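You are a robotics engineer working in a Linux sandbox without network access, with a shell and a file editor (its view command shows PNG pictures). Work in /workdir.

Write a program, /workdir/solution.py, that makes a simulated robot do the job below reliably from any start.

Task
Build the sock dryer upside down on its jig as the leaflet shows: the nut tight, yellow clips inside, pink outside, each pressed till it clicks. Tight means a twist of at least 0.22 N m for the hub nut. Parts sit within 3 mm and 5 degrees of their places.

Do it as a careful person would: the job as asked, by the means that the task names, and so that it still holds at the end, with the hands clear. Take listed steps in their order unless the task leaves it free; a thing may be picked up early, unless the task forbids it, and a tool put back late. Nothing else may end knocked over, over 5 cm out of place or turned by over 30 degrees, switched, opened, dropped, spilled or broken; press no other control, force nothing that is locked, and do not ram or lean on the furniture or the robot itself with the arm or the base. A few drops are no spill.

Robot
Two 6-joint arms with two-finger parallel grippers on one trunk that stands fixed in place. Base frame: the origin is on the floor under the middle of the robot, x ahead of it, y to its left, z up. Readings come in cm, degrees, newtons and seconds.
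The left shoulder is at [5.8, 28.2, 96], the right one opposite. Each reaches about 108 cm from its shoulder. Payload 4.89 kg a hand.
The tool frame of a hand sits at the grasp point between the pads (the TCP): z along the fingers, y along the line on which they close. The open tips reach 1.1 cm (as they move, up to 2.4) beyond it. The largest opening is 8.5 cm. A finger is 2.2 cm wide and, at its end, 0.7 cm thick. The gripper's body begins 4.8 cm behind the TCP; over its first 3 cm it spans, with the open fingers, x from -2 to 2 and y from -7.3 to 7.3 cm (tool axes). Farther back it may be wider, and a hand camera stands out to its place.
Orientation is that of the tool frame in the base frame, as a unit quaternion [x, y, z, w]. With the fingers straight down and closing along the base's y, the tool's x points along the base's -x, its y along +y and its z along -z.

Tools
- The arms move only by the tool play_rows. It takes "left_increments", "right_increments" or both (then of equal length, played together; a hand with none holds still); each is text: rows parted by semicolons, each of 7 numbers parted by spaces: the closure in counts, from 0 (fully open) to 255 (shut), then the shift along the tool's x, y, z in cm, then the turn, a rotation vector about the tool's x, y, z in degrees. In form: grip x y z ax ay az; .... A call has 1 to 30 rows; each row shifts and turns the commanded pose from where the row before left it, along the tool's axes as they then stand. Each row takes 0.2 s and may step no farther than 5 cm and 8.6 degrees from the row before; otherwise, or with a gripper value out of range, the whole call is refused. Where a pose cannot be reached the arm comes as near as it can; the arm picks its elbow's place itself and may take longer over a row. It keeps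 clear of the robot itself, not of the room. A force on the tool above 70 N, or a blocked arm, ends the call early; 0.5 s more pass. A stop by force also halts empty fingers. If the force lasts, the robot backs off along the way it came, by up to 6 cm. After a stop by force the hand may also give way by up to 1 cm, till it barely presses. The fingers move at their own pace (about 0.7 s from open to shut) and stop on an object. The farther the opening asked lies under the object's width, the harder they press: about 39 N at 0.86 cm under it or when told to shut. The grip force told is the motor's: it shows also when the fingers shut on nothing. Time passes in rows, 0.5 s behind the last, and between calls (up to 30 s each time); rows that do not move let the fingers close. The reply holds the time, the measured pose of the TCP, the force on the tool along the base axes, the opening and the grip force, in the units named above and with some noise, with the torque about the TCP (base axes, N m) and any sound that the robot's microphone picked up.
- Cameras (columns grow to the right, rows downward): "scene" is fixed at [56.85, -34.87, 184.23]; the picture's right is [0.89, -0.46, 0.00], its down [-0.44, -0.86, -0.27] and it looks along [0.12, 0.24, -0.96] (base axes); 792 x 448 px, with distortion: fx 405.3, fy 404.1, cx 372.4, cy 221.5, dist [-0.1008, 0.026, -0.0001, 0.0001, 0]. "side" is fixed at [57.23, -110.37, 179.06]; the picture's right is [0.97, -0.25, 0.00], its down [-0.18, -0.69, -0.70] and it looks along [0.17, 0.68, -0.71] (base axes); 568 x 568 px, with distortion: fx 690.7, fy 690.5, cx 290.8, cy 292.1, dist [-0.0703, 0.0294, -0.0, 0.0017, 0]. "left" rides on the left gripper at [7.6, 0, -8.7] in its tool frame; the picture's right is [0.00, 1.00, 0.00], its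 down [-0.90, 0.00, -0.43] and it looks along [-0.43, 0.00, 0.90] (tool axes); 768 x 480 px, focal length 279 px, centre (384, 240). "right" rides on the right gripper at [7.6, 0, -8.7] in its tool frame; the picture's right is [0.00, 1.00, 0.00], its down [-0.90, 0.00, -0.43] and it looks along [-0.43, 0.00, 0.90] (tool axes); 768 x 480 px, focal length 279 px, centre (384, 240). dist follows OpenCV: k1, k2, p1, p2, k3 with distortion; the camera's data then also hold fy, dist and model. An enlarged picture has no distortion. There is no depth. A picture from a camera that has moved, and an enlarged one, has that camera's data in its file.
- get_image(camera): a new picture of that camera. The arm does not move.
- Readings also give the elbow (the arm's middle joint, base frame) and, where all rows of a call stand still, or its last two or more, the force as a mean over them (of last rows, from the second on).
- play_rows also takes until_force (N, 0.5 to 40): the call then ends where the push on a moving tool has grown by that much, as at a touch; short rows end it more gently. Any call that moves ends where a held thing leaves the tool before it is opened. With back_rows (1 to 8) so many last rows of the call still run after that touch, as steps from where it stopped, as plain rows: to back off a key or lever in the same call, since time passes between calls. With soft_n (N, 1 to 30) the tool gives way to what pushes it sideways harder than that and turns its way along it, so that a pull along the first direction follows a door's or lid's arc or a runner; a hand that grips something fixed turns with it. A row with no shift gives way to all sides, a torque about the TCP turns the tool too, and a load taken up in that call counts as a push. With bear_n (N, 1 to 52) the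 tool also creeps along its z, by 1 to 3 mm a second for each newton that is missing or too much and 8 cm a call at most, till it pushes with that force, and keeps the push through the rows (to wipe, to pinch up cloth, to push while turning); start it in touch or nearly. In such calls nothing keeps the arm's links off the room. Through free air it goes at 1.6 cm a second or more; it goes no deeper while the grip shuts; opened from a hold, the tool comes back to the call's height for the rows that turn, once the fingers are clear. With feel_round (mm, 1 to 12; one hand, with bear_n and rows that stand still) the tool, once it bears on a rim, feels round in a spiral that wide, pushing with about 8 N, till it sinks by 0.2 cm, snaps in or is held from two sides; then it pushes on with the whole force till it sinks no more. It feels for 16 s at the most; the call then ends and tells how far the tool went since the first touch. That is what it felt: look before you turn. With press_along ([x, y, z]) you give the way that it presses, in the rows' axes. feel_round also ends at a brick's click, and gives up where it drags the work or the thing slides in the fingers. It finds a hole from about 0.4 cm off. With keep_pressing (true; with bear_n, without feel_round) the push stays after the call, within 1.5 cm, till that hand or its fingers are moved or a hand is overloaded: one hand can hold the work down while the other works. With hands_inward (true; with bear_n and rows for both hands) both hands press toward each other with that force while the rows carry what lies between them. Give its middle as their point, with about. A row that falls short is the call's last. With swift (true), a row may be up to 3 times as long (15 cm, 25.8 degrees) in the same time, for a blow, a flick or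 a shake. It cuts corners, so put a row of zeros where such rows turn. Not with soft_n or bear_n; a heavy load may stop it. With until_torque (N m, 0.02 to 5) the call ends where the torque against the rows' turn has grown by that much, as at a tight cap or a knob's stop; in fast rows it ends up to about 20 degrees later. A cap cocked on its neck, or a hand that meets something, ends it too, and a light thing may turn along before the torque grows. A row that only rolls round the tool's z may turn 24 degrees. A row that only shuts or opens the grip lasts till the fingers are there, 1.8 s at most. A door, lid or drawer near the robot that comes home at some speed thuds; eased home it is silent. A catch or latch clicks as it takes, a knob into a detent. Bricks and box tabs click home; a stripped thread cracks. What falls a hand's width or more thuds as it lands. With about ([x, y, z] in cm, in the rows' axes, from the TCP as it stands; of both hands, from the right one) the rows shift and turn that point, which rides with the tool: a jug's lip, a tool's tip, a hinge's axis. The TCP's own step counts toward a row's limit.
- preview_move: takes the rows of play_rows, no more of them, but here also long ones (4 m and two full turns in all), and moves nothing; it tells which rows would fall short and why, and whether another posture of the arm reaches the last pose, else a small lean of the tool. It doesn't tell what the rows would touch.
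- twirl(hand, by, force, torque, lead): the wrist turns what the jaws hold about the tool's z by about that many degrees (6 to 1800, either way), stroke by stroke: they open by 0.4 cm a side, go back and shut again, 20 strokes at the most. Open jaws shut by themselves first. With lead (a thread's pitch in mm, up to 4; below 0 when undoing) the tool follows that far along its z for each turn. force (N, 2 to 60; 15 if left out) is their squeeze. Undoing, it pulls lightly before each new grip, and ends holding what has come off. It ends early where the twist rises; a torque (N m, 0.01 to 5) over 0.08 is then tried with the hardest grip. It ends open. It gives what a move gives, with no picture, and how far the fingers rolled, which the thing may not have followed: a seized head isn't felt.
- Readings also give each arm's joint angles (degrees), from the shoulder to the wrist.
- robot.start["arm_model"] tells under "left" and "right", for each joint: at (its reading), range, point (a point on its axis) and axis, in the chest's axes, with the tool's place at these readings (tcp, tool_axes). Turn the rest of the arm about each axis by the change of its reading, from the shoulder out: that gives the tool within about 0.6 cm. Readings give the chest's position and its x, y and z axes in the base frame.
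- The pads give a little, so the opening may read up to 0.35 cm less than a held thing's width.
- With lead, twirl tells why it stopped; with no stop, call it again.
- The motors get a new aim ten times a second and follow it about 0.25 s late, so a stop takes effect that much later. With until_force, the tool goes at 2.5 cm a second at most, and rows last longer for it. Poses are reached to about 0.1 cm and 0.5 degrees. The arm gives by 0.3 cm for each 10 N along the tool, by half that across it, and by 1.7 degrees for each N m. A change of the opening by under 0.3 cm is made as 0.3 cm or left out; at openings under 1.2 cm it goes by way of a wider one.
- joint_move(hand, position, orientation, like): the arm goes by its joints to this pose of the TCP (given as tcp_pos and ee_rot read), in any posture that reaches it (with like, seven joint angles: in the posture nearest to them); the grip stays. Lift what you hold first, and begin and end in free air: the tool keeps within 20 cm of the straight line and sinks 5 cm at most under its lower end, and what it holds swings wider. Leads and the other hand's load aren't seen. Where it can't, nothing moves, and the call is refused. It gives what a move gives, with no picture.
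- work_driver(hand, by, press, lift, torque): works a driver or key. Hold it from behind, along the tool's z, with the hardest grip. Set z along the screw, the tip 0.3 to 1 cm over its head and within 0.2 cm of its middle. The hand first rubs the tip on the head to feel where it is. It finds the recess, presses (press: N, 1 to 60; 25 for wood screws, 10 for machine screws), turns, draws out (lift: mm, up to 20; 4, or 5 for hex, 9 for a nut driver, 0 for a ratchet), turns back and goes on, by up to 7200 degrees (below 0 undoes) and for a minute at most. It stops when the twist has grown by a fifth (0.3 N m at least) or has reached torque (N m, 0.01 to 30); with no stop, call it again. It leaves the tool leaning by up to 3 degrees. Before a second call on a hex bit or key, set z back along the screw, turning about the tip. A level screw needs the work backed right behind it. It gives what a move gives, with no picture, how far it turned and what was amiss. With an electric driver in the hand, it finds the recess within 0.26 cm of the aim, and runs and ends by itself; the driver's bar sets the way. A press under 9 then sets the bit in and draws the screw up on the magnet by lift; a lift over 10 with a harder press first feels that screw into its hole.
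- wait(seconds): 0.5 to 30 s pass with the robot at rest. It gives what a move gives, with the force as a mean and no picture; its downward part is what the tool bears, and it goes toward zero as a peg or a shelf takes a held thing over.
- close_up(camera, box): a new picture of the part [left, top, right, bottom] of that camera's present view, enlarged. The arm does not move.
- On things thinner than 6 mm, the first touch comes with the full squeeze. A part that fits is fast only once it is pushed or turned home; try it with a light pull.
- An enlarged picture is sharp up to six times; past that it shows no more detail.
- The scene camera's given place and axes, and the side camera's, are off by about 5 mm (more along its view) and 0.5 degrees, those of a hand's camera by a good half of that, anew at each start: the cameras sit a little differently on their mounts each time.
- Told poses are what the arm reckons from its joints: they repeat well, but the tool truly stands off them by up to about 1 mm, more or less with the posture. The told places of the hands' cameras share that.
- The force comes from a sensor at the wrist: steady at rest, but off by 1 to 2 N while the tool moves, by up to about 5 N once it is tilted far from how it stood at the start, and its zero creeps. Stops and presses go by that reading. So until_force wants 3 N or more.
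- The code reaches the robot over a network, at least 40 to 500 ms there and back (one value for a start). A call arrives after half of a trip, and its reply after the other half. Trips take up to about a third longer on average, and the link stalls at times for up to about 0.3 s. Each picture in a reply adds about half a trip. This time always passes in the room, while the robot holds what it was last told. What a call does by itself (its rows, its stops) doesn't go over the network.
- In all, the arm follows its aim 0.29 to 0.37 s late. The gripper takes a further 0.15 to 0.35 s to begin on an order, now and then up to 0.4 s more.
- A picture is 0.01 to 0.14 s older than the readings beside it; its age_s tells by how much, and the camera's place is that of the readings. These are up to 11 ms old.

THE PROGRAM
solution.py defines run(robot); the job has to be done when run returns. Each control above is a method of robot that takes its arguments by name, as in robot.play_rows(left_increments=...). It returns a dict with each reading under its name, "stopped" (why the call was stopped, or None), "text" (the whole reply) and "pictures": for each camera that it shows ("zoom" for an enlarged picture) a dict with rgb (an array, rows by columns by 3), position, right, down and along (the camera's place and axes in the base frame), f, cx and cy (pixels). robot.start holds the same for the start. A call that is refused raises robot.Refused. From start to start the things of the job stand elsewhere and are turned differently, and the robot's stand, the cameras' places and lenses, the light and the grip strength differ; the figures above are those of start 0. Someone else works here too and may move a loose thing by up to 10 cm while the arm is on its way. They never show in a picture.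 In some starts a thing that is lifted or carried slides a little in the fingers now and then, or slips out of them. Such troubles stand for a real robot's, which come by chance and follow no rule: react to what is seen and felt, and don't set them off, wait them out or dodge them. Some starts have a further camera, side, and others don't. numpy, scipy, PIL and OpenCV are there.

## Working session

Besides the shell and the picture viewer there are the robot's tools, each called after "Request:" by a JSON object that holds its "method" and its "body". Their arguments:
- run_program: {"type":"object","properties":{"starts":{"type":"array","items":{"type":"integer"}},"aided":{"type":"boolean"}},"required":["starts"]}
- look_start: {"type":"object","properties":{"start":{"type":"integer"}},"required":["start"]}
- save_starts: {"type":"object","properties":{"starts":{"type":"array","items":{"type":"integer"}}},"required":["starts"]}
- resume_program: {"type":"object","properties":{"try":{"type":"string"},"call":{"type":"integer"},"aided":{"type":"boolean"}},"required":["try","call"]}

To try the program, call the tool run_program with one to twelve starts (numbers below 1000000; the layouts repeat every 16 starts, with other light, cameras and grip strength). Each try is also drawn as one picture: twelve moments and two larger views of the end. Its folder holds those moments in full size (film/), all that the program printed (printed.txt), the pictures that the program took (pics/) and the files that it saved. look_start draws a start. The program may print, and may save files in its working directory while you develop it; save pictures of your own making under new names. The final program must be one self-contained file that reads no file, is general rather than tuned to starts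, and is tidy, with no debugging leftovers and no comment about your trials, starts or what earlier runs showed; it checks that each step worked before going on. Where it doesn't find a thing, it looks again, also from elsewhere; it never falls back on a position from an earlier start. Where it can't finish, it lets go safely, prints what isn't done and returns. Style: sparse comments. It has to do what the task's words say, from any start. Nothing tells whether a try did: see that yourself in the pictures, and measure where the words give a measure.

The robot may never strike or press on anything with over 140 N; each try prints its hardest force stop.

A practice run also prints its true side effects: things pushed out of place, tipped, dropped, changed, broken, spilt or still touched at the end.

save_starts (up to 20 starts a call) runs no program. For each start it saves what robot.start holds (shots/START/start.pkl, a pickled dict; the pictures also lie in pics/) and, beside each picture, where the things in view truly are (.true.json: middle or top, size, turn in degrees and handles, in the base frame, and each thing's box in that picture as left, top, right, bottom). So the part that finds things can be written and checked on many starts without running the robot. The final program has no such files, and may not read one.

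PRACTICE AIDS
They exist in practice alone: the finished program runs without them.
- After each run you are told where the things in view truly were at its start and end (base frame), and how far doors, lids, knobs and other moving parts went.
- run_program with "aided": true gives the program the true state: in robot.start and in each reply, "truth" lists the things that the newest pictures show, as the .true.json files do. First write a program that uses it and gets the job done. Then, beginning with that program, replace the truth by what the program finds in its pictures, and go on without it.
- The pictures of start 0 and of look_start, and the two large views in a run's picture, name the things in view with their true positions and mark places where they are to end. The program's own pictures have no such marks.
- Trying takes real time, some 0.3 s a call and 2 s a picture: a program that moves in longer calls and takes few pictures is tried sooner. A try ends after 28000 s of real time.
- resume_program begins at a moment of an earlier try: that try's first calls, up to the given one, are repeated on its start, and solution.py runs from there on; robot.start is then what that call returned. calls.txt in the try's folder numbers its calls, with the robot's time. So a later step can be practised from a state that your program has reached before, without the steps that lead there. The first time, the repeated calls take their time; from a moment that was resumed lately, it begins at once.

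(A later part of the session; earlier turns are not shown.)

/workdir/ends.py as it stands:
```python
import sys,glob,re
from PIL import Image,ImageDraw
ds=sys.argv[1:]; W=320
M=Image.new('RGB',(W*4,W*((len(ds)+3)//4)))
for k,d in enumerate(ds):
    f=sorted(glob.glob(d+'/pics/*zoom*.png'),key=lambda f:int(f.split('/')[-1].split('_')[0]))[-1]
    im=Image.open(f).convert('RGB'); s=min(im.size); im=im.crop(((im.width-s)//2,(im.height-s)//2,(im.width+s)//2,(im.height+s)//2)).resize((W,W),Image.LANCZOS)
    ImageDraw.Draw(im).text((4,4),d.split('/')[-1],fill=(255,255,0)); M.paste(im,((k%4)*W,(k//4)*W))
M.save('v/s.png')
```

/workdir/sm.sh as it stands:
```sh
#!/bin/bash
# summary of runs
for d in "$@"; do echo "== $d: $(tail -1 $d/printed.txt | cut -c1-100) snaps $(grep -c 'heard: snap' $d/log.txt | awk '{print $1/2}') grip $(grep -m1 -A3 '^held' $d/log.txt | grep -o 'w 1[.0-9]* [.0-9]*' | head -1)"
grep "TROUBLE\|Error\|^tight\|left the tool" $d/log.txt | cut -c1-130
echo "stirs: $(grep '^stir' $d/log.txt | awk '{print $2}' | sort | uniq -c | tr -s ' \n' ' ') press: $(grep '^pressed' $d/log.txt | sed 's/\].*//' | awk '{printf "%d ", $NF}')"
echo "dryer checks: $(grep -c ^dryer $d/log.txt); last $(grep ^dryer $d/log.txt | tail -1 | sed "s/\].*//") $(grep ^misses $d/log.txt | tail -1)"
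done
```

Request:
{"method": "run_program", "body": {"starts": [88,89,90,91,93,95,96,97,99,100,101,115]}}

```text
start 88: the program ran to its end; ended at 977 s after 477 calls; force stops 0; side effects: none; picture: runs/052_start88/film.png
truly, at the start (base frame, cm): dryer arm middle [67.0, 26.6, 74.7], turned 100.0 degrees; dryer arm middle [71.3, -32.8, 74.7], turned -95.0 degrees; dryer arm middle [70.4, 13.6, 74.7], turned -155.0 degrees; dryer arm middle [65.9, -18.9, 74.7], turned 103.0 degrees; dryer arm middle [76.1, 37.9, 74.7], turned 110.0 degrees; dryer arm middle [100.0, -27.0, 74.7], turned -114.0 degrees; hub nut middle [109.2, 22.5, 75.2], turned 23.0 degrees; yellow sock clip middle [85.0, 33.0, 78.0], turned -90.0 degrees; yellow sock clip middle [85.0, 27.5, 78.0], turned -90.0 degrees; yellow sock clip middle [85.0, 22.0, 78.0], turned -90.0 degrees; yellow sock clip middle [90.6, 33.0, 78.0], turned -90.0 degrees; yellow sock clip middle [90.6, 27.5, 78.0], turned -90.0 degrees; yellow sock clip middle [90.6, 22.0, 78.0], turned -90.0 degrees; pink sock clip middle [85.0, -30.0, 78.0], turned -90.0 degrees; pink sock clip middle [85.0, -35.5, 78.0], turned -90.0 degrees; pink sock clip middle [85.0, -41.0, 78.0], turned -90.0 degrees
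truly, at the end (base frame, cm): dryer arm middle [90.8, 0.5, 76.3], turned 31.0 degrees; dryer arm middle [83.2, -12.8, 76.3], turned -91.0 degrees; dryer arm middle [83.3, 4.8, 76.3], turned 90.0 degrees; dryer arm middle [75.6, -8.4, 76.3], turned -150.0 degrees; dryer arm middle [90.9, -8.4, 76.3], turned -30.0 degrees; dryer arm middle [75.6, 0.3, 76.3], turned 151.0 degrees; hub nut middle [83.2, -4.0, 78.0], turned -82.0 degrees; yellow sock clip middle [75.4, -8.6, 79.4], turned 29.0 degrees; yellow sock clip middle [83.3, 5.1, 79.4], turned -90.0 degrees; yellow sock clip middle [91.1, 0.6, 79.4], turned -149.0 degrees; yellow sock clip middle [75.3, 0.5, 79.4], turned 151.0 degrees; yellow sock clip middle [83.2, -13.1, 79.4], turned 88.0 degrees; yellow sock clip middle [91.2, -8.5, 79.4], turned 150.0 degrees; pink sock clip middle [95.9, 3.5, 79.4], turned -149.0 degrees; pink sock clip middle [83.2, 10.7, 79.4], turned 90.0 degrees; pink sock clip middle [70.5, -11.4, 79.4], turned 30.0 degrees
Trouble: the arm isn't where it was.
The dryer is built.

start 89: the program ran to its end; ended at 1363 s after 604 calls; force stops 0; side effects: none; picture: runs/052_start89/film.png
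truly, at the start (base frame, cm): dryer arm middle [85.7, 6.6, 74.7], turned 165.0 degrees; dryer arm middle [72.0, -44.8, 74.7], turned 13.0 degrees; dryer arm middle [107.2, 17.1, 74.7], turned 17.0 degrees; dryer arm middle [80.4, -33.2, 74.7], turned 5.0 degrees; dryer arm middle [79.1, 26.8, 74.7], turned -92.0 degrees; dryer arm middle [103.1, -49.1, 74.7], turned 69.0 degrees; hub nut middle [95.8, -30.0, 75.2], turned -97.0 degrees; yellow sock clip middle [85.0, 23.0, 78.0], turned -90.0 degrees; yellow sock clip middle [85.0, 17.5, 78.0], turned -90.0 degrees; yellow sock clip middle [85.0, 12.0, 78.0], turned -90.0 degrees; yellow sock clip middle [90.6, 23.0, 78.0], turned -90.0 degrees; yellow sock clip middle [90.6, 17.5, 78.0], turned -90.0 degrees; yellow sock clip middle [90.6, 12.0, 78.0], turned -90.0 degrees; pink sock clip middle [85.0, -40.0, 78.0], turned -90.0 degrees; pink sock clip middle [85.0, -45.5, 78.0], turned -90.0 degrees; pink sock clip middle [85.0, -51.0, 78.0], turned -90.0 degrees
truly, at the end (base frame, cm): dryer arm middle [75.6, -18.4, 76.3], turned -149.0 degrees; dryer arm middle [75.6, -9.7, 76.3], turned 150.0 degrees; dryer arm middle [90.8, -9.6, 76.3], turned 29.0 degrees; dryer arm middle [83.2, -22.7, 76.3], turned -91.0 degrees; dryer arm middle [83.2, -5.2, 76.3], turned 90.0 degrees; dryer arm middle [90.8, -18.4, 76.3], turned -30.0 degrees; hub nut middle [83.2, -14.0, 78.0], turned -40.0 degrees; yellow sock clip middle [75.3, -18.6, 79.4], turned -150.0 degrees; yellow sock clip middle [91.1, -9.5, 79.4], turned -149.0 degrees; yellow sock clip middle [91.1, -18.5, 79.4], turned 151.0 degrees; yellow sock clip middle [75.3, -9.5, 79.4], turned 150.0 degrees; yellow sock clip middle [83.2, -23.1, 79.4],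 turned 91.0 degrees; yellow sock clip middle [83.2, -4.9, 79.4], turned 90.0 degrees; pink sock clip middle [96.0, -6.7, 79.4], turned -151.0 degrees; pink sock clip middle [83.2, 0.7, 79.4], turned -90.0 degrees; pink sock clip middle [70.5, -21.5, 79.4], turned 31.0 degrees
Trouble: the arm slipped out.
Trouble: the arm lay awkwardly and must be laid down anew.
Trouble: the arm slipped out.
The dryer is built.

start 90: the program ran to its end; ended at 1239 s after 630 calls; force stops 0; side effects: none; picture: runs/052_start90/film.png
truly, at the start (base frame, cm): dryer arm middle [66.9, 12.9, 74.7], turned 83.0 degrees; dryer arm middle [71.9, -39.5, 74.7], turned 96.0 degrees; dryer arm middle [71.0, 20.7, 74.7], turned 88.0 degrees; dryer arm middle [70.6, -24.8, 74.7], turned -18.0 degrees; dryer arm middle [99.6, 11.3, 74.7], turned 3.0 degrees; dryer arm middle [102.6, -53.9, 74.7], turned 0.0 degrees; hub nut middle [78.3, 22.0, 75.2], turned -88.0 degrees; yellow sock clip middle [85.0, 28.0, 78.0], turned -90.0 degrees; yellow sock clip middle [85.0, 22.5, 78.0], turned -90.0 degrees; yellow sock clip middle [85.0, 17.0, 78.0], turned -90.0 degrees; yellow sock clip middle [90.6, 28.0, 78.0], turned -90.0 degrees; yellow sock clip middle [90.6, 22.5, 78.0], turned -90.0 degrees; yellow sock clip middle [90.6, 17.0, 78.0], turned -90.0 degrees; pink sock clip middle [85.0, -35.0, 78.0], turned -90.0 degrees; pink sock clip middle [85.0, -40.5, 78.0], turned -90.0 degrees; pink sock clip middle [85.0, -46.0, 78.0], turned -90.0 degrees
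truly, at the end (base frame, cm): dryer arm middle [75.7, -4.6, 76.3], turned 150.0 degrees; dryer arm middle [75.6, -13.4, 76.3], turned -150.0 degrees; dryer arm middle [90.9, -13.4, 76.3], turned -29.0 degrees; dryer arm middle [83.3, -17.9, 76.3], turned -90.0 degrees; dryer arm middle [90.9, -4.6, 76.3], turned 31.0 degrees; dryer arm middle [83.2, -0.3, 76.3], turned 90.0 degrees; hub nut middle [83.3, -9.0, 78.0], turned -64.0 degrees; yellow sock clip middle [75.4, -4.4, 79.4], turned -30.0 degrees; yellow sock clip middle [83.2, 0.0, 79.4], turned -90.0 degrees; yellow sock clip middle [91.1, -4.4, 79.4], turned -149.0 degrees; yellow sock clip middle [75.3, -13.6, 79.4], turned 31.0 degrees; yellow sock clip middle [83.3, -18.2, 79.4], turned 91.0 degrees; yellow sock clip middle [91.2, -13.6, 79.4], turned -29.0 degrees; pink sock clip middle [96.0, -1.6, 79.4], turned -149.0 degrees; pink sock clip middle [83.3, -23.8, 79.4], turned 91.0 degrees; pink sock clip middle [70.6, -1.6, 79.4], turned -29.0 degrees
The dryer is built.

start 91: the program ran to its end; ended at 1153 s after 555 calls; force stops 0; side effects: none; picture: runs/052_start91/film.png
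truly, at the start (base frame, cm): dryer arm middle [63.8, 25.7, 74.7], turned -108.0 degrees; dryer arm middle [74.3, -25.2, 74.7], turned 9.0 degrees; dryer arm middle [72.5, 12.5, 74.7], turned -155.0 degrees; dryer arm middle [66.8, -35.7, 74.7], turned -175.0 degrees; dryer arm middle [60.3, 3.5, 74.7], turned 89.0 degrees; dryer arm middle [69.6, -50.6, 74.7], turned -26.0 degrees; hub nut middle [72.5, 27.3, 75.2], turned 171.0 degrees; yellow sock clip middle [80.0, 33.0, 78.0], turned -90.0 degrees; yellow sock clip middle [80.0, 27.5, 78.0], turned -90.0 degrees; yellow sock clip middle [80.0, 22.0, 78.0], turned -90.0 degrees; yellow sock clip middle [85.6, 33.0, 78.0], turned -90.0 degrees; yellow sock clip middle [85.6, 27.5, 78.0], turned -90.0 degrees; yellow sock clip middle [85.6, 22.0, 78.0], turned -90.0 degrees; pink sock clip middle [80.0, -30.0, 78.0], turned -90.0 degrees; pink sock clip middle [80.0, -35.5, 78.0], turned -90.0 degrees; pink sock clip middle [80.0, -41.0, 78.0], turned -90.0 degrees
truly, at the end (base frame, cm): dryer arm middle [85.8, 0.5, 76.3], turned 31.0 degrees; dryer arm middle [70.6, -8.3, 76.3], turned -151.0 degrees; dryer arm middle [85.9, -8.3, 76.3], turned -30.0 degrees; dryer arm middle [70.6, 0.5, 76.3], turned 150.0 degrees; dryer arm middle [78.2, 4.8, 76.3], turned 90.0 degrees; dryer arm middle [78.2, -12.7, 76.3], turned -90.0 degrees; hub nut middle [78.3, -4.0, 78.0], turned -139.0 degrees; yellow sock clip middle [70.3, -8.5, 79.4], turned 29.0 degrees; yellow sock clip middle [78.2, 5.2, 79.4], turned -89.0 degrees; yellow sock clip middle [86.1, 0.6, 79.4], turned -149.0 degrees; yellow sock clip middle [70.3, 0.6, 79.4], turned 150.0 degrees; yellow sock clip middle [78.2, -13.1, 79.4], turned 89.0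 degrees; yellow sock clip middle [86.1, -8.5, 79.4], turned -30.0 degrees; pink sock clip middle [90.9, 3.5, 79.4], turned -149.0 degrees; pink sock clip middle [78.2, 10.8, 79.4], turned 90.0 degrees; pink sock clip middle [65.5, 3.4, 79.4], turned -29.0 degrees
Trouble: the arm isn't where it was.
Trouble: the pink clip slipped out.
Trouble: the pink clip isn't where it was.
The dryer is built.

start 93: the program ran to its end; ended at 953 s after 489 calls; force stops 0; side effects: none; picture: runs/052_start93/film.png
truly, at the start (base frame, cm): dryer arm middle [68.4, 17.0, 74.7], turned 173.0 degrees; dryer arm middle [73.1, -52.5, 74.7], turned -118.0 degrees; dryer arm middle [90.8, 9.5, 74.7], turned -19.0 degrees; dryer arm middle [58.9, -5.2, 74.7], turned 98.0 degrees; dryer arm middle [69.6, 27.9, 74.7], turned 72.0 degrees; dryer arm middle [97.9, -31.1, 74.7], turned 24.0 degrees; hub nut middle [85.8, 42.1, 75.2], turned 159.0 degrees; yellow sock clip middle [80.0, 33.0, 78.0], turned -90.0 degrees; yellow sock clip middle [80.0, 27.5, 78.0], turned -90.0 degrees; yellow sock clip middle [80.0, 22.0, 78.0], turned -90.0 degrees; yellow sock clip middle [85.6, 33.0, 78.0], turned -90.0 degrees; yellow sock clip middle [85.6, 27.5, 78.0], turned -90.0 degrees; yellow sock clip middle [85.6, 22.0, 78.0], turned -90.0 degrees; pink sock clip middle [80.0, -30.0, 78.0], turned -90.0 degrees; pink sock clip middle [80.0, -35.5, 78.0], turned -90.0 degrees; pink sock clip middle [80.0, -41.0, 78.0], turned -90.0 degrees
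truly, at the end (base frame, cm): dryer arm middle [70.6, 0.4, 76.3], turned 151.0 degrees; dryer arm middle [70.7, -8.3, 76.3], turned -151.0 degrees; dryer arm middle [85.8, -8.4, 76.3], turned -30.0 degrees; dryer arm middle [78.2, -12.7, 76.3], turned -90.0 degrees; dryer arm middle [85.9, 0.4, 76.3], turned 31.0 degrees; dryer arm middle [78.2, 4.9, 76.3], turned 90.0 degrees; hub nut middle [78.3, -3.9, 78.0], turned -151.0 degrees; yellow sock clip middle [70.3, 0.6, 79.4], turned 150.0 degrees; yellow sock clip middle [78.2, 5.2, 79.4], turned -94.0 degrees; yellow sock clip middle [86.1, -8.6, 79.4], turned 150.0 degrees; yellow sock clip middle [70.4, -8.4, 79.4], turned 29.0 degrees; yellow sock clip middle [78.2, -13.0, 79.4], turned 89.0 degrees; yellow sock clip middle [86.1, 0.6, 79.4], turned -150.0 degrees; pink sock clip middle [90.9, -11.4, 79.4], turned 149.0 degrees; pink sock clip middle [78.2, -18.6, 79.4], turned 89.0 degrees; pink sock clip middle [65.5, -11.2, 79.4], turned 30.0 degrees
The dryer is built.

start 95: the program ran to its end; ended at 1120 s after 544 calls; force stops 0; side effects: none; picture: runs/052_start95/film.png
truly, at the start (base frame, cm): dryer arm middle [70.2, 8.7, 74.7], turned -131.0 degrees; dryer arm middle [70.4, -30.0, 74.7], turned -71.0 degrees; dryer arm middle [73.7, 35.4, 74.7], turned 13.0 degrees; dryer arm middle [100.7, -27.2, 74.7], turned 89.0 degrees; dryer arm middle [77.0, 24.2, 74.7], turned -85.0 degrees; dryer arm middle [71.6, -47.0, 74.7], turned 21.0 degrees; hub nut middle [84.1, 45.5, 75.2], turned -4.0 degrees; yellow sock clip middle [85.0, 33.0, 78.0], turned -90.0 degrees; yellow sock clip middle [85.0, 27.5, 78.0], turned -90.0 degrees; yellow sock clip middle [85.0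, 22.0, 78.0], turned -90.0 degrees; yellow sock clip middle [90.6, 33.0, 78.0], turned -90.0 degrees; yellow sock clip middle [90.6, 27.5, 78.0], turned -90.0 degrees; yellow sock clip middle [90.6, 22.0, 78.0], turned -90.0 degrees; pink sock clip middle [85.0, -30.0, 78.0], turned -90.0 degrees; pink sock clip middle [85.0, -35.5, 78.0], turned -90.0 degrees; pink sock clip middle [85.0, -41.0, 78.0], turned -90.0 degrees
truly, at the end (base frame, cm): dryer arm middle [83.4, 4.7, 76.3], turned 89.0 degrees; dryer arm middle [75.7, -8.5, 76.3], turned -150.0 degrees; dryer arm middle [90.9, 0.3, 76.3], turned 30.0 degrees; dryer arm middle [75.7, 0.3, 76.3], turned 150.0 degrees; dryer arm middle [90.9, -8.5, 76.3], turned -30.0 degrees; dryer arm middle [83.4, -12.8, 76.3], turned -90.0 degrees; hub nut middle [83.3, -4.1, 78.0], turned -73.0 degrees; yellow sock clip middle [75.4, 0.4, 79.4], turned -30.0 degrees; yellow sock clip middle [83.4, 5.0, 79.4], turned -90.0 degrees; yellow sock clip middle [91.2, -8.6, 79.4], turned 151.0 degrees; yellow sock clip middle [75.4, -8.7, 79.4], turned 31.0 degrees; yellow sock clip middle [83.4, -13.1, 79.4], turned 90.0 degrees; yellow sock clip middle [91.2, 0.4, 79.4], turned 30.0 degrees; pink sock clip middle [96.1, -11.4, 79.4], turned 150.0 degrees; pink sock clip middle [83.4, -18.7, 79.4], turned 90.0 degrees; pink sock clip middle [70.6, -11.5, 79.4], turned 30.0 degrees
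Trouble: the pink clip slipped out.
The dryer is built.

start 96: the program ran to its end; ended at 1142 s after 566 calls; force stops 0; side effects: none; picture: runs/052_start96/film.png
truly, at the start (base frame, cm): dryer arm middle [75.4, 22.4, 74.7], turned -89.0 degrees; dryer arm middle [66.2, -28.5, 74.7], turned -68.0 degrees; dryer arm middle [67.7, 7.2, 74.7], turned 31.0 degrees; dryer arm middle [68.7, -53.1, 74.7], turned -155.0 degrees; dryer arm middle [70.3, 21.4, 74.7], turned 101.0 degrees; dryer arm middle [74.7, -36.7, 74.7], turned -98.0 degrees; hub nut middle [108.1, 24.8, 75.2], turned 168.0 degrees; yellow sock clip middle [80.0, 28.0, 78.0], turned -90.0 degrees; yellow sock clip middle [80.0, 22.5, 78.0], turned -90.0 degrees; yellow sock clip middle [80.0, 17.0, 78.0], turned -90.0 degrees; yellow sock clip middle [85.6, 28.0, 78.0], turned -90.0 degrees; yellow sock clip middle [85.6, 22.5, 78.0], turned -90.0 degrees; yellow sock clip middle [85.6, 17.0, 78.0], turned -90.0 degrees; pink sock clip middle [80.0, -35.0, 78.0], turned -90.0 degrees; pink sock clip middle [80.0, -40.5, 78.0], turned -90.0 degrees; pink sock clip middle [80.0, -46.0, 78.0], turned -90.0 degrees
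truly, at the end (base frame, cm): dryer arm middle [85.9, -4.7, 76.3], turned 30.0 degrees; dryer arm middle [78.2, -17.8, 76.3], turned -91.0 degrees; dryer arm middle [78.3, -0.3, 76.3], turned 90.0 degrees; dryer arm middle [70.7, -13.4, 76.3], turned -149.0 degrees; dryer arm middle [70.7, -4.6, 76.3], turned 150.0 degrees; dryer arm middle [85.8, -13.4, 76.3], turned -30.0 degrees; hub nut middle [78.3, -9.0, 78.0], turned 160.0 degrees; yellow sock clip middle [70.4, -4.4, 79.4], turned 150.0 degrees; yellow sock clip middle [78.3, 0.0, 79.4], turned -90.0 degrees; yellow sock clip middle [86.1, -13.6, 79.4], turned 150.0 degrees; yellow sock clip middle [70.4, -13.6, 79.4], turned 32.0 degrees; yellow sock clip middle [78.2, -18.1, 79.4], turned 90.0 degrees; yellow sock clip middle [86.2, -4.5, 79.4], turned -150.0 degrees; pink sock clip middle [91.0, -1.7, 79.4], turned -149.0 degrees; pink sock clip middle [78.1, -23.7, 79.4], turned 89.0 degrees; pink sock clip middle [65.6, -1.6, 79.4], turned -30.0 degrees
Trouble: the hub nut isn't where it was.
The dryer is built.

start 97: the program ran to its end; ended at 1208 s after 574 calls; force stops 0; side effects: none; picture: runs/052_start97/film.png
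truly, at the start (base frame, cm): dryer arm middle [70.6, 19.6, 74.7], turned 38.0 degrees; dryer arm middle [73.7, -22.8, 74.7], turned -44.0 degrees; dryer arm middle [101.2, 44.1, 74.7], turned 94.0 degrees; dryer arm middle [100.8, -11.3, 74.7], turned -111.0 degrees; dryer arm middle [101.9, 33.9, 74.7], turned -180.0 degrees; dryer arm middle [89.0, -43.5, 74.7], turned 171.0 degrees; hub nut middle [99.0, 22.1, 75.2], turned 127.0 degrees; yellow sock clip middle [85.0, 38.0, 78.0], turned -90.0 degrees; yellow sock clip middle [85.0, 32.5, 78.0], turned -90.0 degrees; yellow sock clip middle [85.0, 27.0, 78.0], turned -90.0 degrees; yellow sock clip middle [90.6, 38.0, 78.0], turned -90.0 degrees; yellow sock clip middle [90.6, 32.5, 78.0], turned -90.0 degrees; yellow sock clip middle [90.6, 27.0, 78.0], turned -90.0 degrees; pink sock clip middle [85.0, -25.0, 78.0], turned -90.0 degrees; pink sock clip middle [85.0, -30.5, 78.0], turned -90.0 degrees; pink sock clip middle [85.0, -36.0, 78.0], turned -90.0 degrees
truly, at the end (base frame, cm): dryer arm middle [75.6, 5.4, 76.3], turned 150.0 degrees; dryer arm middle [83.3, -7.8, 76.3], turned -89.0 degrees; dryer arm middle [90.8, 5.4, 76.3], turned 31.0 degrees; dryer arm middle [83.3, 9.8, 76.3], turned 90.0 degrees; dryer arm middle [90.8, -3.4, 76.3], turned -30.0 degrees; dryer arm middle [75.6, -3.4, 76.3], turned -150.0 degrees; hub nut middle [83.2, 1.0, 78.0], turned 28.0 degrees; yellow sock clip middle [75.3, 5.5, 79.4], turned -30.0 degrees; yellow sock clip middle [83.3, 10.1, 79.4], turned -89.0 degrees; yellow sock clip middle [91.1, 5.6, 79.4], turned -150.0 degrees; yellow sock clip middle [75.3, -3.6, 79.4], turned 30.0 degrees; yellow sock clip middle [83.3, -8.1, 79.4], turned 90.0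 degrees; yellow sock clip middle [91.1, -3.6, 79.4], turned 150.0 degrees; pink sock clip middle [95.9, 8.5, 79.4], turned 30.0 degrees; pink sock clip middle [83.4, -13.7, 79.4], turned 92.0 degrees; pink sock clip middle [70.5, -6.4, 79.4], turned -149.0 degrees
Trouble: the arm doesn't go into its place.
The dryer is built.

start 99: the program ran to its end; ended at 1079 s after 528 calls; force stops 0; side effects: none; picture: runs/052_start99/film.png
truly, at the start (base frame, cm): dryer arm middle [72.7, 20.7, 74.7], turned -128.0 degrees; dryer arm middle [105.7, -39.1, 74.7], turned -27.0 degrees; dryer arm middle [64.1, 0.4, 74.7], turned -92.0 degrees; dryer arm middle [73.7, -44.2, 74.7], turned 160.0 degrees; dryer arm middle [102.4, 28.5, 74.7], turned 80.0 degrees; dryer arm middle [72.6, -28.1, 74.7], turned 107.0 degrees; hub nut middle [101.1, 13.7, 75.2], turned 108.0 degrees; yellow sock clip middle [85.0, 33.0, 78.0], turned -90.0 degrees; yellow sock clip middle [85.0, 27.5, 78.0], turned -90.0 degrees; yellow sock clip middle [85.0, 22.0, 78.0], turned -90.0 degrees; yellow sock clip middle [90.6, 33.0, 78.0], turned -90.0 degrees; yellow sock clip middle [90.6, 27.5, 78.0], turned -90.0 degrees; yellow sock clip middle [90.6, 22.0, 78.0], turned -90.0 degrees; pink sock clip middle [85.0, -30.0, 78.0], turned -90.0 degrees; pink sock clip middle [85.0, -35.5, 78.0], turned -90.0 degrees; pink sock clip middle [85.0, -41.0, 78.0], turned -90.0 degrees
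truly, at the end (base frame, cm): dryer arm middle [90.9, 0.4, 76.3], turned 30.0 degrees; dryer arm middle [83.2, 4.8, 76.3], turned 90.0 degrees; dryer arm middle [75.7, 0.4, 76.3], turned 150.0 degrees; dryer arm middle [83.3, -12.8, 76.3], turned -89.0 degrees; dryer arm middle [90.8, -8.4, 76.3], turned -30.0 degrees; dryer arm middle [75.7, -8.4, 76.3], turned -149.0 degrees; hub nut middle [83.3, -3.9, 78.0], turned 159.0 degrees; yellow sock clip middle [75.4, 0.6, 79.4], turned -31.0 degrees; yellow sock clip middle [83.2, 5.1, 79.4], turned -90.0 degrees; yellow sock clip middle [91.1, -8.6, 79.4], turned 151.0 degrees; yellow sock clip middle [75.4, -8.6, 79.4], turned 29.0 degrees; yellow sock clip middle [83.3, -13.1, 79.4], turned 91.0 degrees; yellow sock clip middle [91.2, 0.5, 79.4], turned 30.0 degrees; pink sock clip middle [96.0, -11.4, 79.4], turned 150.0 degrees; pink sock clip middle [83.4, -18.7, 79.4], turned 90.0 degrees; pink sock clip middle [70.6, -11.4, 79.4], turned 30.0 degrees
Trouble: the arm isn't where it was.
Trouble: the arm lay awkwardly and must be laid down anew.
The dryer is built.

start 100: the program ran to its end; ended at 1232 s after 582 calls; force stops 0; side effects: none; picture: runs/052_start100/film.png
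truly, at the start (base frame, cm): dryer arm middle [70.2, 23.4, 74.7], turned 69.0 degrees; dryer arm middle [64.2, -24.6, 74.7], turned -71.0 degrees; dryer arm middle [93.5, 43.3, 74.7], turned -8.0 degrees; dryer arm middle [83.5, -17.9, 74.7], turned -159.0 degrees; dryer arm middle [73.3, 39.7, 74.7], turned 74.0 degrees; dryer arm middle [68.5, -42.5, 74.7], turned 95.0 degrees; hub nut middle [106.8, 34.5, 75.2], turned -164.0 degrees; yellow sock clip middle [80.0, 38.0, 78.0], turned -90.0 degrees; yellow sock clip middle [80.0, 32.5, 78.0], turned -90.0 degrees; yellow sock clip middle [80.0, 27.0, 78.0], turned -90.0 degrees; yellow sock clip middle [85.6, 38.0, 78.0], turned -90.0 degrees; yellow sock clip middle [85.6, 32.5, 78.0], turned -90.0 degrees; yellow sock clip middle [85.6, 27.0, 78.0], turned -90.0 degrees; pink sock clip middle [80.0, -25.0, 78.0], turned -90.0 degrees; pink sock clip middle [80.0, -30.5, 78.0], turned -90.0 degrees; pink sock clip middle [80.0, -36.0, 78.0], turned -90.0 degrees
truly, at the end (base frame, cm): dryer arm middle [70.8, -3.4, 76.3], turned -150.0 degrees; dryer arm middle [78.3, -7.8, 76.3], turned -90.0 degrees; dryer arm middle [85.9, -3.4, 76.3], turned -30.0 degrees; dryer arm middle [78.3, 9.8, 76.3], turned 90.0 degrees; dryer arm middle [85.9, 5.4, 76.3], turned 30.0 degrees; dryer arm middle [70.7, 5.4, 76.3], turned 150.0 degrees; hub nut middle [78.3, 1.0, 78.0], turned 91.0 degrees; yellow sock clip middle [70.4, 5.6, 79.4], turned -30.0 degrees; yellow sock clip middle [78.3, 10.1, 79.4], turned -90.0 degrees; yellow sock clip middle [86.2, -3.6, 79.4], turned 150.0 degrees; yellow sock clip middle [70.5, -3.6, 79.4], turned 31.0 degrees; yellow sock clip middle [78.3, -8.1, 79.4], turned 91.0 degrees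; yellow sock clip middle [86.2, 5.6, 79.4], turned -149.0 degrees; pink sock clip middle [91.0, -6.4, 79.4], turned 150.0 degrees; pink sock clip middle [78.3, -13.7, 79.4], turned 90.0 degrees; pink sock clip middle [65.6, -6.4, 79.4], turned -150.0 degrees
Trouble: the yellow clip slipped out.
The dryer is built.

start 101: the program ran to its end; ended at 1268 s after 613 calls; force stops 0; side effects: none; picture: runs/052_start101/film.png
truly, at the start (base frame, cm): dryer arm middle [71.7, 7.8, 74.7], turned 54.0 degrees; dryer arm middle [111.1, -32.5, 74.7], turned -1.0 degrees; dryer arm middle [77.2, 23.6, 74.7], turned -59.0 degrees; dryer arm middle [68.6, -27.3, 74.7], turned -95.0 degrees; dryer arm middle [74.8, 38.3, 74.7], turned -49.0 degrees; dryer arm middle [74.9, -53.0, 74.7], turned 175.0 degrees; hub nut middle [96.7, 10.2, 75.2], turned -98.0 degrees; yellow sock clip middle [85.0, 28.0, 78.0], turned -90.0 degrees; yellow sock clip middle [85.0, 22.5, 78.0], turned -90.0 degrees; yellow sock clip middle [85.0, 17.0, 78.0], turned -90.0 degrees; yellow sock clip middle [90.6, 28.0, 78.0], turned -90.0 degrees; yellow sock clip middle [90.6, 22.5, 78.0], turned -90.0 degrees; yellow sock clip middle [90.6, 17.0, 78.0], turned -90.0 degrees; pink sock clip middle [85.0, -35.0, 78.0], turned -90.0 degrees; pink sock clip middle [85.0, -40.5, 78.0], turned -90.0 degrees; pink sock clip middle [85.0, -46.0, 78.0], turned -90.0 degrees
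truly, at the end (base frame, cm): dryer arm middle [75.7, -13.5, 76.3], turned -150.0 degrees; dryer arm middle [75.6, -4.7, 76.3], turned 150.0 degrees; dryer arm middle [90.9, -13.3, 76.3], turned -29.0 degrees; dryer arm middle [83.3, -17.9, 76.3], turned -90.0 degrees; dryer arm middle [90.8, -4.6, 76.3], turned 31.0 degrees; dryer arm middle [83.3, -0.3, 76.3], turned 90.0 degrees; hub nut middle [83.3, -9.1, 78.0], turned 167.0 degrees; yellow sock clip middle [75.4, -13.7, 79.4], turned 29.0 degrees; yellow sock clip middle [83.3, 0.0, 79.4], turned -90.0 degrees; yellow sock clip middle [91.2, -13.5, 79.4], turned 150.0 degrees; yellow sock clip middle [75.3, -4.5, 79.4], turned 150.0 degrees; yellow sock clip middle [91.1, -4.5, 79.4], turned 31.0 degrees; yellow sock clip middle [83.3, -18.2, 79.4], turned -90.0 degrees; pink sock clip middle [95.9, -1.6, 79.4], turned -149.0 degrees; pink sock clip middle [83.4, -23.8, 79.4], turned 90.0 degrees; pink sock clip middle [70.5, -16.4, 79.4], turned 30.0 degrees
The dryer is built.

start 115: the program ran to its end; ended at 1157 s after 581 calls; force stops 0; side effects: none; picture: runs/052_start115/film.png
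truly, at the start (base frame, cm): dryer arm middle [72.7, 20.7, 74.7], turned -128.0 degrees; dryer arm middle [105.7, -39.1, 74.7], turned -27.0 degrees; dryer arm middle [64.1, 0.4, 74.7], turned -92.0 degrees; dryer arm middle [73.7, -44.2, 74.7], turned 160.0 degrees; dryer arm middle [102.4, 28.5, 74.7], turned 80.0 degrees; dryer arm middle [72.6, -28.1, 74.7], turned 107.0 degrees; hub nut middle [101.1, 13.7, 75.2], turned 108.0 degrees; yellow sock clip middle [85.0, 33.0, 78.0], turned -90.0 degrees; yellow sock clip middle [85.0, 27.5, 78.0], turned -90.0 degrees; yellow sock clip middle [85.0, 22.0, 78.0], turned -90.0 degrees; yellow sock clip middle [90.6, 33.0, 78.0], turned -90.0 degrees; yellow sock clip middle [90.6, 27.5, 78.0], turned -90.0 degrees; yellow sock clip middle [90.6, 22.0, 78.0], turned -90.0 degrees; pink sock clip middle [85.0, -30.0, 78.0], turned -90.0 degrees; pink sock clip middle [85.0, -35.5, 78.0], turned -90.0 degrees; pink sock clip middle [85.0, -41.0, 78.0], turned -90.0 degrees
truly, at the end (base frame, cm): dryer arm middle [90.9, 0.5, 76.3], turned 31.0 degrees; dryer arm middle [83.4, 4.8, 76.3], turned 90.0 degrees; dryer arm middle [75.7, -8.4, 76.3], turned -150.0 degrees; dryer arm middle [75.7, 0.3, 76.3], turned 151.0 degrees; dryer arm middle [91.0, -8.4, 76.3], turned -30.0 degrees; dryer arm middle [83.4, -12.8, 76.3], turned -90.0 degrees; hub nut middle [83.4, -4.0, 78.0], turned 20.0 degrees; yellow sock clip middle [75.5, 0.4, 79.4], turned 150.0 degrees; yellow sock clip middle [83.3, 5.1, 79.4], turned -89.0 degrees; yellow sock clip middle [91.3, -8.6, 79.4], turned 150.0 degrees; yellow sock clip middle [75.5, -8.6, 79.4], turned 29.0 degrees; yellow sock clip middle [83.4, -13.1, 79.4], turned 89.0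 degrees; yellow sock clip middle [91.2, 0.6, 79.4], turned -149.0 degrees; pink sock clip middle [96.1, -11.4, 79.4], turned 150.0 degrees; pink sock clip middle [83.3, 10.7, 79.4], turned -90.0 degrees; pink sock clip middle [70.6, 3.2, 79.4], turned -29.0 degrees
Trouble: the arm isn't where it was.
Trouble: the arm lay awkwardly and must be laid down anew.
Trouble: the hub nut slipped out.
Trouble: the nut sits askew in the fingers.
Trouble: the pink clip slipped out.
The dryer is built.
```

```bash
cd /workdir; ./sm.sh runs/052_start* | cut -c1-170; python3 ends.py runs/052_start*
```

```text
== runs/052_start100: The dryer is built. snaps 12 grip w 1.4 33.1
tight 0.41
   #248 play_ l t 606.8 [85.97, 12.82, 83.73] F [-1.0, 1.1, -0.1] M [-0.17, -0.12, 0.05] w 0.0 25.9  ['stopped in row 8 (left hand
TROUBLE the yellow clip slipped out
stirs:  6 0.07 4 0.13  press: 14 22 21 13 23 20 18 20 23 14 22 15 
dryer checks: 13; last dryer [-0.006  0.018 -0.195  0.307  0.589  0.023  0.608  0.303  0.029 misses [ 0.035  0.084 -0.058  0.064  0.01  -0.031]
== runs/052_start101: The dryer is built. snaps 12 grip w 1.4 38.0
tight 0.41
stirs:  13 0.07 2 0.13  press: 23 18 24 22 22 18 19 23 24 19 20 15 
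dryer checks: 19; last dryer [-0.026 -0.057  0.453  0.184 -0.566 -0.406 -0.502 -0.075  0.473 misses [0.12  0.019 0.091 0.044 0.075 0.158]
== runs/052_start115: The dryer is built. snaps 12 grip w 1.41 43.8
TROUBLE the arm isn't where it was
TROUBLE the arm lay awkwardly and must be laid down anew
   #173 play_ l t 295.1 [83.82, 15.63, 82.03] F [0.3, -0.6, 0.9] M [0.06, 0.05, 0.0] w 0.0 35.4  ['stopped in row 11 (left hand): 
TROUBLE the hub nut slipped out
TROUBLE the nut sits askew in the fingers
tight 0.4
   #452 play_ r t 912.4 [83.91, -20.36, 83.76] F [0.8, -0.6, -0.4] M [0.07, 0.09, -0.04] w 0.0 35.4  ['stopped in row 23 (right ha
TROUBLE the pink clip slipped out
stirs:  10 0.07 1 0.13  press: 21 27 24 28 27 24 23 21 15 14 14 19 
dryer checks: 6; last dryer [ 0.099  0.01   0.116  0.889  0.296  0.691 -0.383 -0.397 -0.122 misses [ 0.183 -0.005  0.122 -0.012  0.043  0.061]
== runs/052_start88: The dryer is built. snaps 12 grip w 1.4 37.7
TROUBLE the arm isn't where it was
tight 0.61
stirs:  11 0.07 1 0.13  press: 24 15 13 16 22 20 17 16 25 24 13 29 
dryer checks: 4; last dryer [ 0.005  0.013  0.062  0.448  0.018  0.698  0.172 -0.489  0.057 misses [ 0.122  0.015  0.155  0.045 -0.086  0.042]
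== runs/052_start89: The dryer is built. snaps 12 grip w 1.41 38.7
   #74 play_ r t 149.2 [100.32, -51.09, 93.31] F [-0.6, -0.7, 0.5] M [0.11, -0.09, 0.04] w 0.0 31.7  ['heard: thud', 'stopped in r
TROUBLE the arm slipped out
TROUBLE the arm lay awkwardly and must be laid down anew
   #125 play_ r t 267.6 [90.81, -37.42, 85.94] F [-0.8, -0.8, -0.3] M [0.11, -0.1, -0.01] w 0.0 27.3  ['stopped in row 14 (right h
TROUBLE the arm slipped out
tight 0.42
stirs:  7 0.07 2 0.13 1 0.2  press: 18 15 16 16 28 29 17 21 16 20 18 19 
dryer checks: 10; last dryer [-0.05   0.031  0.224 -0.743  0.069  0.367  0.31  -0.68  -0.298 misses [-0.053  0.123  0.136  0.074 -0.141 -0.006]
== runs/052_start90: The dryer is built. snaps 12 grip w 1.4 42.9
tight 0.41
stirs:  9 0.07 1 0.13  press: 17 16 29 17 30 24 22 19 23 28 30 28 
dryer checks: 19; last dryer [-0.017 -0.023 -0.149  0.633  0.772 -0.376  0.089  0.455  0.608 misses [ 0.088  0.146 -0.093 -0.008  0.044  0.066]
== runs/052_start91: The dryer is built. snaps 12 grip w 1.4 40.8
TROUBLE the arm isn't where it was
tight 0.48
   #438 play_ r t 892.4 [76.23, -33.53, 83.81] F [0.6, -1.5, -1.1] M [0.22, 0.05, 0.01] w 0.0 33.3  ['stopped in row 7 (right hand
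TROUBLE the pink clip slipped out
TROUBLE the pink clip isn't where it was
stirs:  12 0.07 6 0.13 1 0.2 1 0.3  press: 18 26 12 15 21 18 13 20 15 16 17 22 
dryer checks: 9; last dryer [-0.029  0.07  -0.237  0.796  0.655  0.243 -0.391 -0.418  0.398 misses [ 0.188  0.111 -0.054 -0.222 -0.182  0.071]
== runs/052_start93: The dryer is built. snaps 12 grip w 1.4 35.1
tight 0.48
stirs:  14 0.07 5 0.13 1 0.2  press: 14 17 15 16 12 17 16 25 25 23 20 18 
dryer checks: 8; last dryer [-0.018  0.009 -0.427  0.805  0.563  0.844 -0.024 -0.069 -0.1   misses [ 0.082  0.03   0.074 -0.133 -0.143 -0.133]
== runs/052_start95: The dryer is built. snaps 12 grip w 1.41 37.7
tight 0.42
   #442 play_ r t 913.0 [76.51, -23.37, 83.81] F [0.6, -0.3, 0.3] M [0.04, 0.07, 0.0] w 0.0 30.4  ['stopped in row 21 (right hand)
TROUBLE the pink clip slipped out
stirs:  13 0.07 2 0.13  press: 17 26 16 15 19 16 17 27 17 24 15 13 
dryer checks: 9; last dryer [ 0.014 -0.076  0.223 -0.515 -0.915 -0.045  0.049  0.19  -0.118 misses [-0.128 -0.156  0.106  0.141  0.113 -0.027]
== runs/052_start96: The dryer is built. snaps 12 grip w 1.41 41.0
TROUBLE the hub nut isn't where it was
tight 0.47
stirs:  11 0.07 2 0.13  press: 19 25 27 18 29 23 31 24 30 27 26 28 
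dryer checks: 12; last dryer [ 0.021 -0.015 -0.318 -0.013  0.403  0.338  0.789 -0.629 -0.158 misses [-0.109 -0.015 -0.005  0.114 -0.198 -0.119]
== runs/052_start97: The dryer is built. snaps 12 grip w 1.4 39.7
TROUBLE the arm doesn't go into its place
tight 0.38
stirs:  12 0.07 6 0.13 4 0.2 3 0.3  press: 15 21 27 22 23 20 25 27 24 20 22 26 
dryer checks: 6; last dryer [-0.107 -0.009 -0.184  0.628 -0.204  0.617  0.169  0.962  0.144 misses [ 0.135  0.015  0.149 -0.056  0.055 -0.078]
== runs/052_start99: The dryer is built. snaps 12 grip w 1.4 41.0
TROUBLE the arm isn't where it was
TROUBLE the arm lay awkwardly and must be laid down anew
tight 0.48
stirs:  12 0.07 2 0.13  press: 21 15 19 25 19 21 27 28 18 25 21 13 
dryer checks: 7; last dryer [-0.069  0.025  0.044 -0.556 -0.107 -0.071  0.567  0.559 -0.245 misses [-0.053  0.057  0.009  0.079  0.064 -0.055]
```

```bash
cd /workdir; grep -n "^plan yellow" runs/052_start93/log.txt | cut -c1-200; n=$(grep -n "^plan yellow.*, 90)\|^plan yellow.* 90)" runs/052_start93/log.txt | head -1 | cut -d: -f1); sed -n "${n},$((n+40))p" runs/052_start93/log.txt | cut -c1-200
```

```text
361:plan yellow 2.965 left (array([0. , 0. , 5.8]), array([-0.985,  0.   , -0.174]), array([ 0.174,  0.   , -0.985]), array([86.254,  0.564, 75.994]), 30)
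388:plan yellow 2.089 left (array([0. , 0. , 5.8]), array([-0.985,  0.   , -0.174]), array([ 0.174,  0.   , -0.985]), array([86.164, -8.699, 75.995]), -30)
415:plan yellow 1.534 left (array([0. , 0. , 5.8]), array([-0.985,  0.   , -0.174]), array([ 0.174,  0.   , -0.985]), array([78.291,  5.159, 75.995]), 90)
450:plan yellow 2.755 left (array([0. , 0. , 5.8]), array([-0.985,  0.   , -0.174]), array([ 0.174,  0.   , -0.985]), array([ 78.214, -13.14 ,  75.996]), -90)
479:plan yellow 2.296 left (array([0. , 0. , 5.8]), array([-0.985,  0.   , -0.174]), array([ 0.174,  0.   , -0.985]), array([70.402,  0.598, 75.996]), 150)
507:plan yellow 2.951 left (array([0. , 0. , 5.8]), array([-0.985,  0.   , -0.174]), array([ 0.174,  0.   , -0.985]), array([70.351, -8.491, 75.996]), -150)
plan yellow 1.534 left (array([0. , 0. , 5.8]), array([-0.985,  0.   , -0.174]), array([ 0.174,  0.   , -0.985]), array([78.291,  5.159, 75.995]), 90)
   #264 play_ l t 567.3 [80.11, 27.53, 85.25] F [0.1, -0.6, 1.0] M [0.09, 0.01, 0.02] w 2.77 0.0  
   #265 close_up left
measure yellow [-0.219  0.02  -0.008  0.708  0.078  0.961] 0.99 97 
   #266 play_ l t 568.3 [80.07, 27.56, 84.55] F [0.0, -0.3, 0.6] M [0.06, -0.03, 0.02] w 2.77 0.1  
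   #267 play_ l t 570.7 [79.94, 27.42, 80.51] F [0.1, -0.8, 0.7] M [0.1, 0.01, 0.02] w 2.77 0.0 {'until_force': 5} 
   #268 close_up left
measure yellow [ 0.001 -0.005  0.006  0.221  0.044  0.224] 0.978 90 
   #269 play_ l t 572.2 [79.94, 27.42, 80.51] F [0.3, -0.7, 1.0] M [0.08, 0.01, 0.03] w 1.21 35.1  
   #270 play_ l t 573.3 [79.95, 27.41, 81.94] F [-0.2, -0.8, -0.2] M [0.12, -0.02, 0.0] w 1.21 34.6  
   #271 play_ l t 576.2 [78.21, 5.13, 84.01] F [0.2, -0.6, 1.1] M [0.09, 0.04, 0.05] w 1.21 34.8  
   #272 get_image left
   #273 close_up left
held yellow [ 0.012 -0.03  -0.003 -0.023  0.835  0.037] 0.744 43 
slid 0.913 46 [ 0.033 -0.017 -0.332] [-0.21  -2.16  -0.068] 
SLID
base [ 0.048  0.11   0.006 -0.001 -0.003  0.463] [0.87, 0.0, 0.96] 162
   #274 play_ l t 577.7 [78.24, 5.17, 83.73] F [-0.3, -0.7, 0.9] M [0.11, -0.05, 0.03] w 1.21 35.1  
   #275 play_ l t 578.8 [78.11, 5.26, 83.49] F [-0.2, -0.5, 0.7] M [0.06, -0.05, 0.01] w 1.21 35.0  
off [-0.01   0.082  1.232]
   #276 play_ l t 580.8 [78.07, 5.1, 82.88] F [0.1, -0.9, 0.8] M [0.13, 0.0, 0.02] w 1.21 34.4 {'until_force': 6} ["stopped in row 7 (left hand): the force on the tool changed by as much as was asked;
off [-0.081 -0.052  0.622]
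   #277 play_ l t 584.4 [78.07, 5.13, 82.88] F [-0.6, -0.4, 3.6] M [0.07, -0.05, 0.01] w 1.21 34.9 {'bear_n': 4, 'press_along': [0.137, -0.009, 0.991]} 
stir 0.07 [-0.024 -0.057  0.622]
   #278 play_ l t 588.1 [78.08, 5.2, 82.73] F [-0.3, 0.4, 3.9] M [0.16, -0.03, 0.02] w 1.21 35.4 {'bear_n': 4, 'press_along': [0.131, 0.0, 0.991]} 
stir 0.13 [-0.009  0.022  0.472]
   #279 play_ l t 595.9 [77.71, 5.47, 82.05] F [0.0, -1.1, 1.8] M [0.13, -0.02, 0.03] w 1.21 35.3 {'bear_n': 6, 'feel_round': 4, 'press_along': [0.133, 0.001, 0.991]} ['the left tool went since the fi
stir 0.2 [-0.353  0.229 -0.208]
   #280 play_ l t 596.9 [77.72, 5.43, 82.01] F [-2.1, 0.3, 11.7] M [0.2, 0.11, 0.01] w 1.21 35.1  
   #281 play_ l t 598.0 [77.72, 5.43, 81.92] F [-2.7, -1.0, 16.1] M [0.5, 0.21, 0.02] w 1.21 34.8  ['heard: snap']
pressed [-2.5 -0.5 15.4] 0.13 heard: snap
   #282 play_ l t 599.0 [77.68, 5.4, 81.92] F [2.4, -3.2, 0.4] M [0.42, -0.16, 0.01] w 1.21 34.9  
   #283 play_ l t 600.5 [77.62, 5.46, 81.83] F [0.0, -1.0, 0.2] M [0.14, -0.01, 0.02] w 2.77 0.0  
   #284 play_ l t 602.2 [77.61, 5.47, 86.7] F [-0.2, -0.4, 0.2] M [0.05, -0.02, 0.0] w 2.77 0.0  
checkpoint 284
plan yellow 2.755 left (array([0. , 0. , 5.8]), array([-0.985,  0.   , -0.174]), array([ 0.174,  0.   , -0.985]), array([ 78.214, -13.14 ,  75.996]), -90)
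   #285 play_ l t 604.7 [85.78, 27.46, 85.16] F [0.3, -0.3, 0.6] M [0.04, 0.05, 0.03] w 2.77 0.2  
   #286 close_up left
measure yellow [-0.19   0.089 -0.01   0.587  0.019  0.617] 0.979 94 
   #287 play_ l t 605.6 [85.62, 27.55, 84.68] F [0.3, -0.6, 0.7] M [0.08, 0.03, 0.03] w 2.77 0.1  
   #288 play_ l t 608.0 [85.59, 27.49, 80.35] F [0.4, -0.3, 0.6] M [0.04, 0.04, 0.02] w 2.77 0.2 {'until_force': 5} 
```

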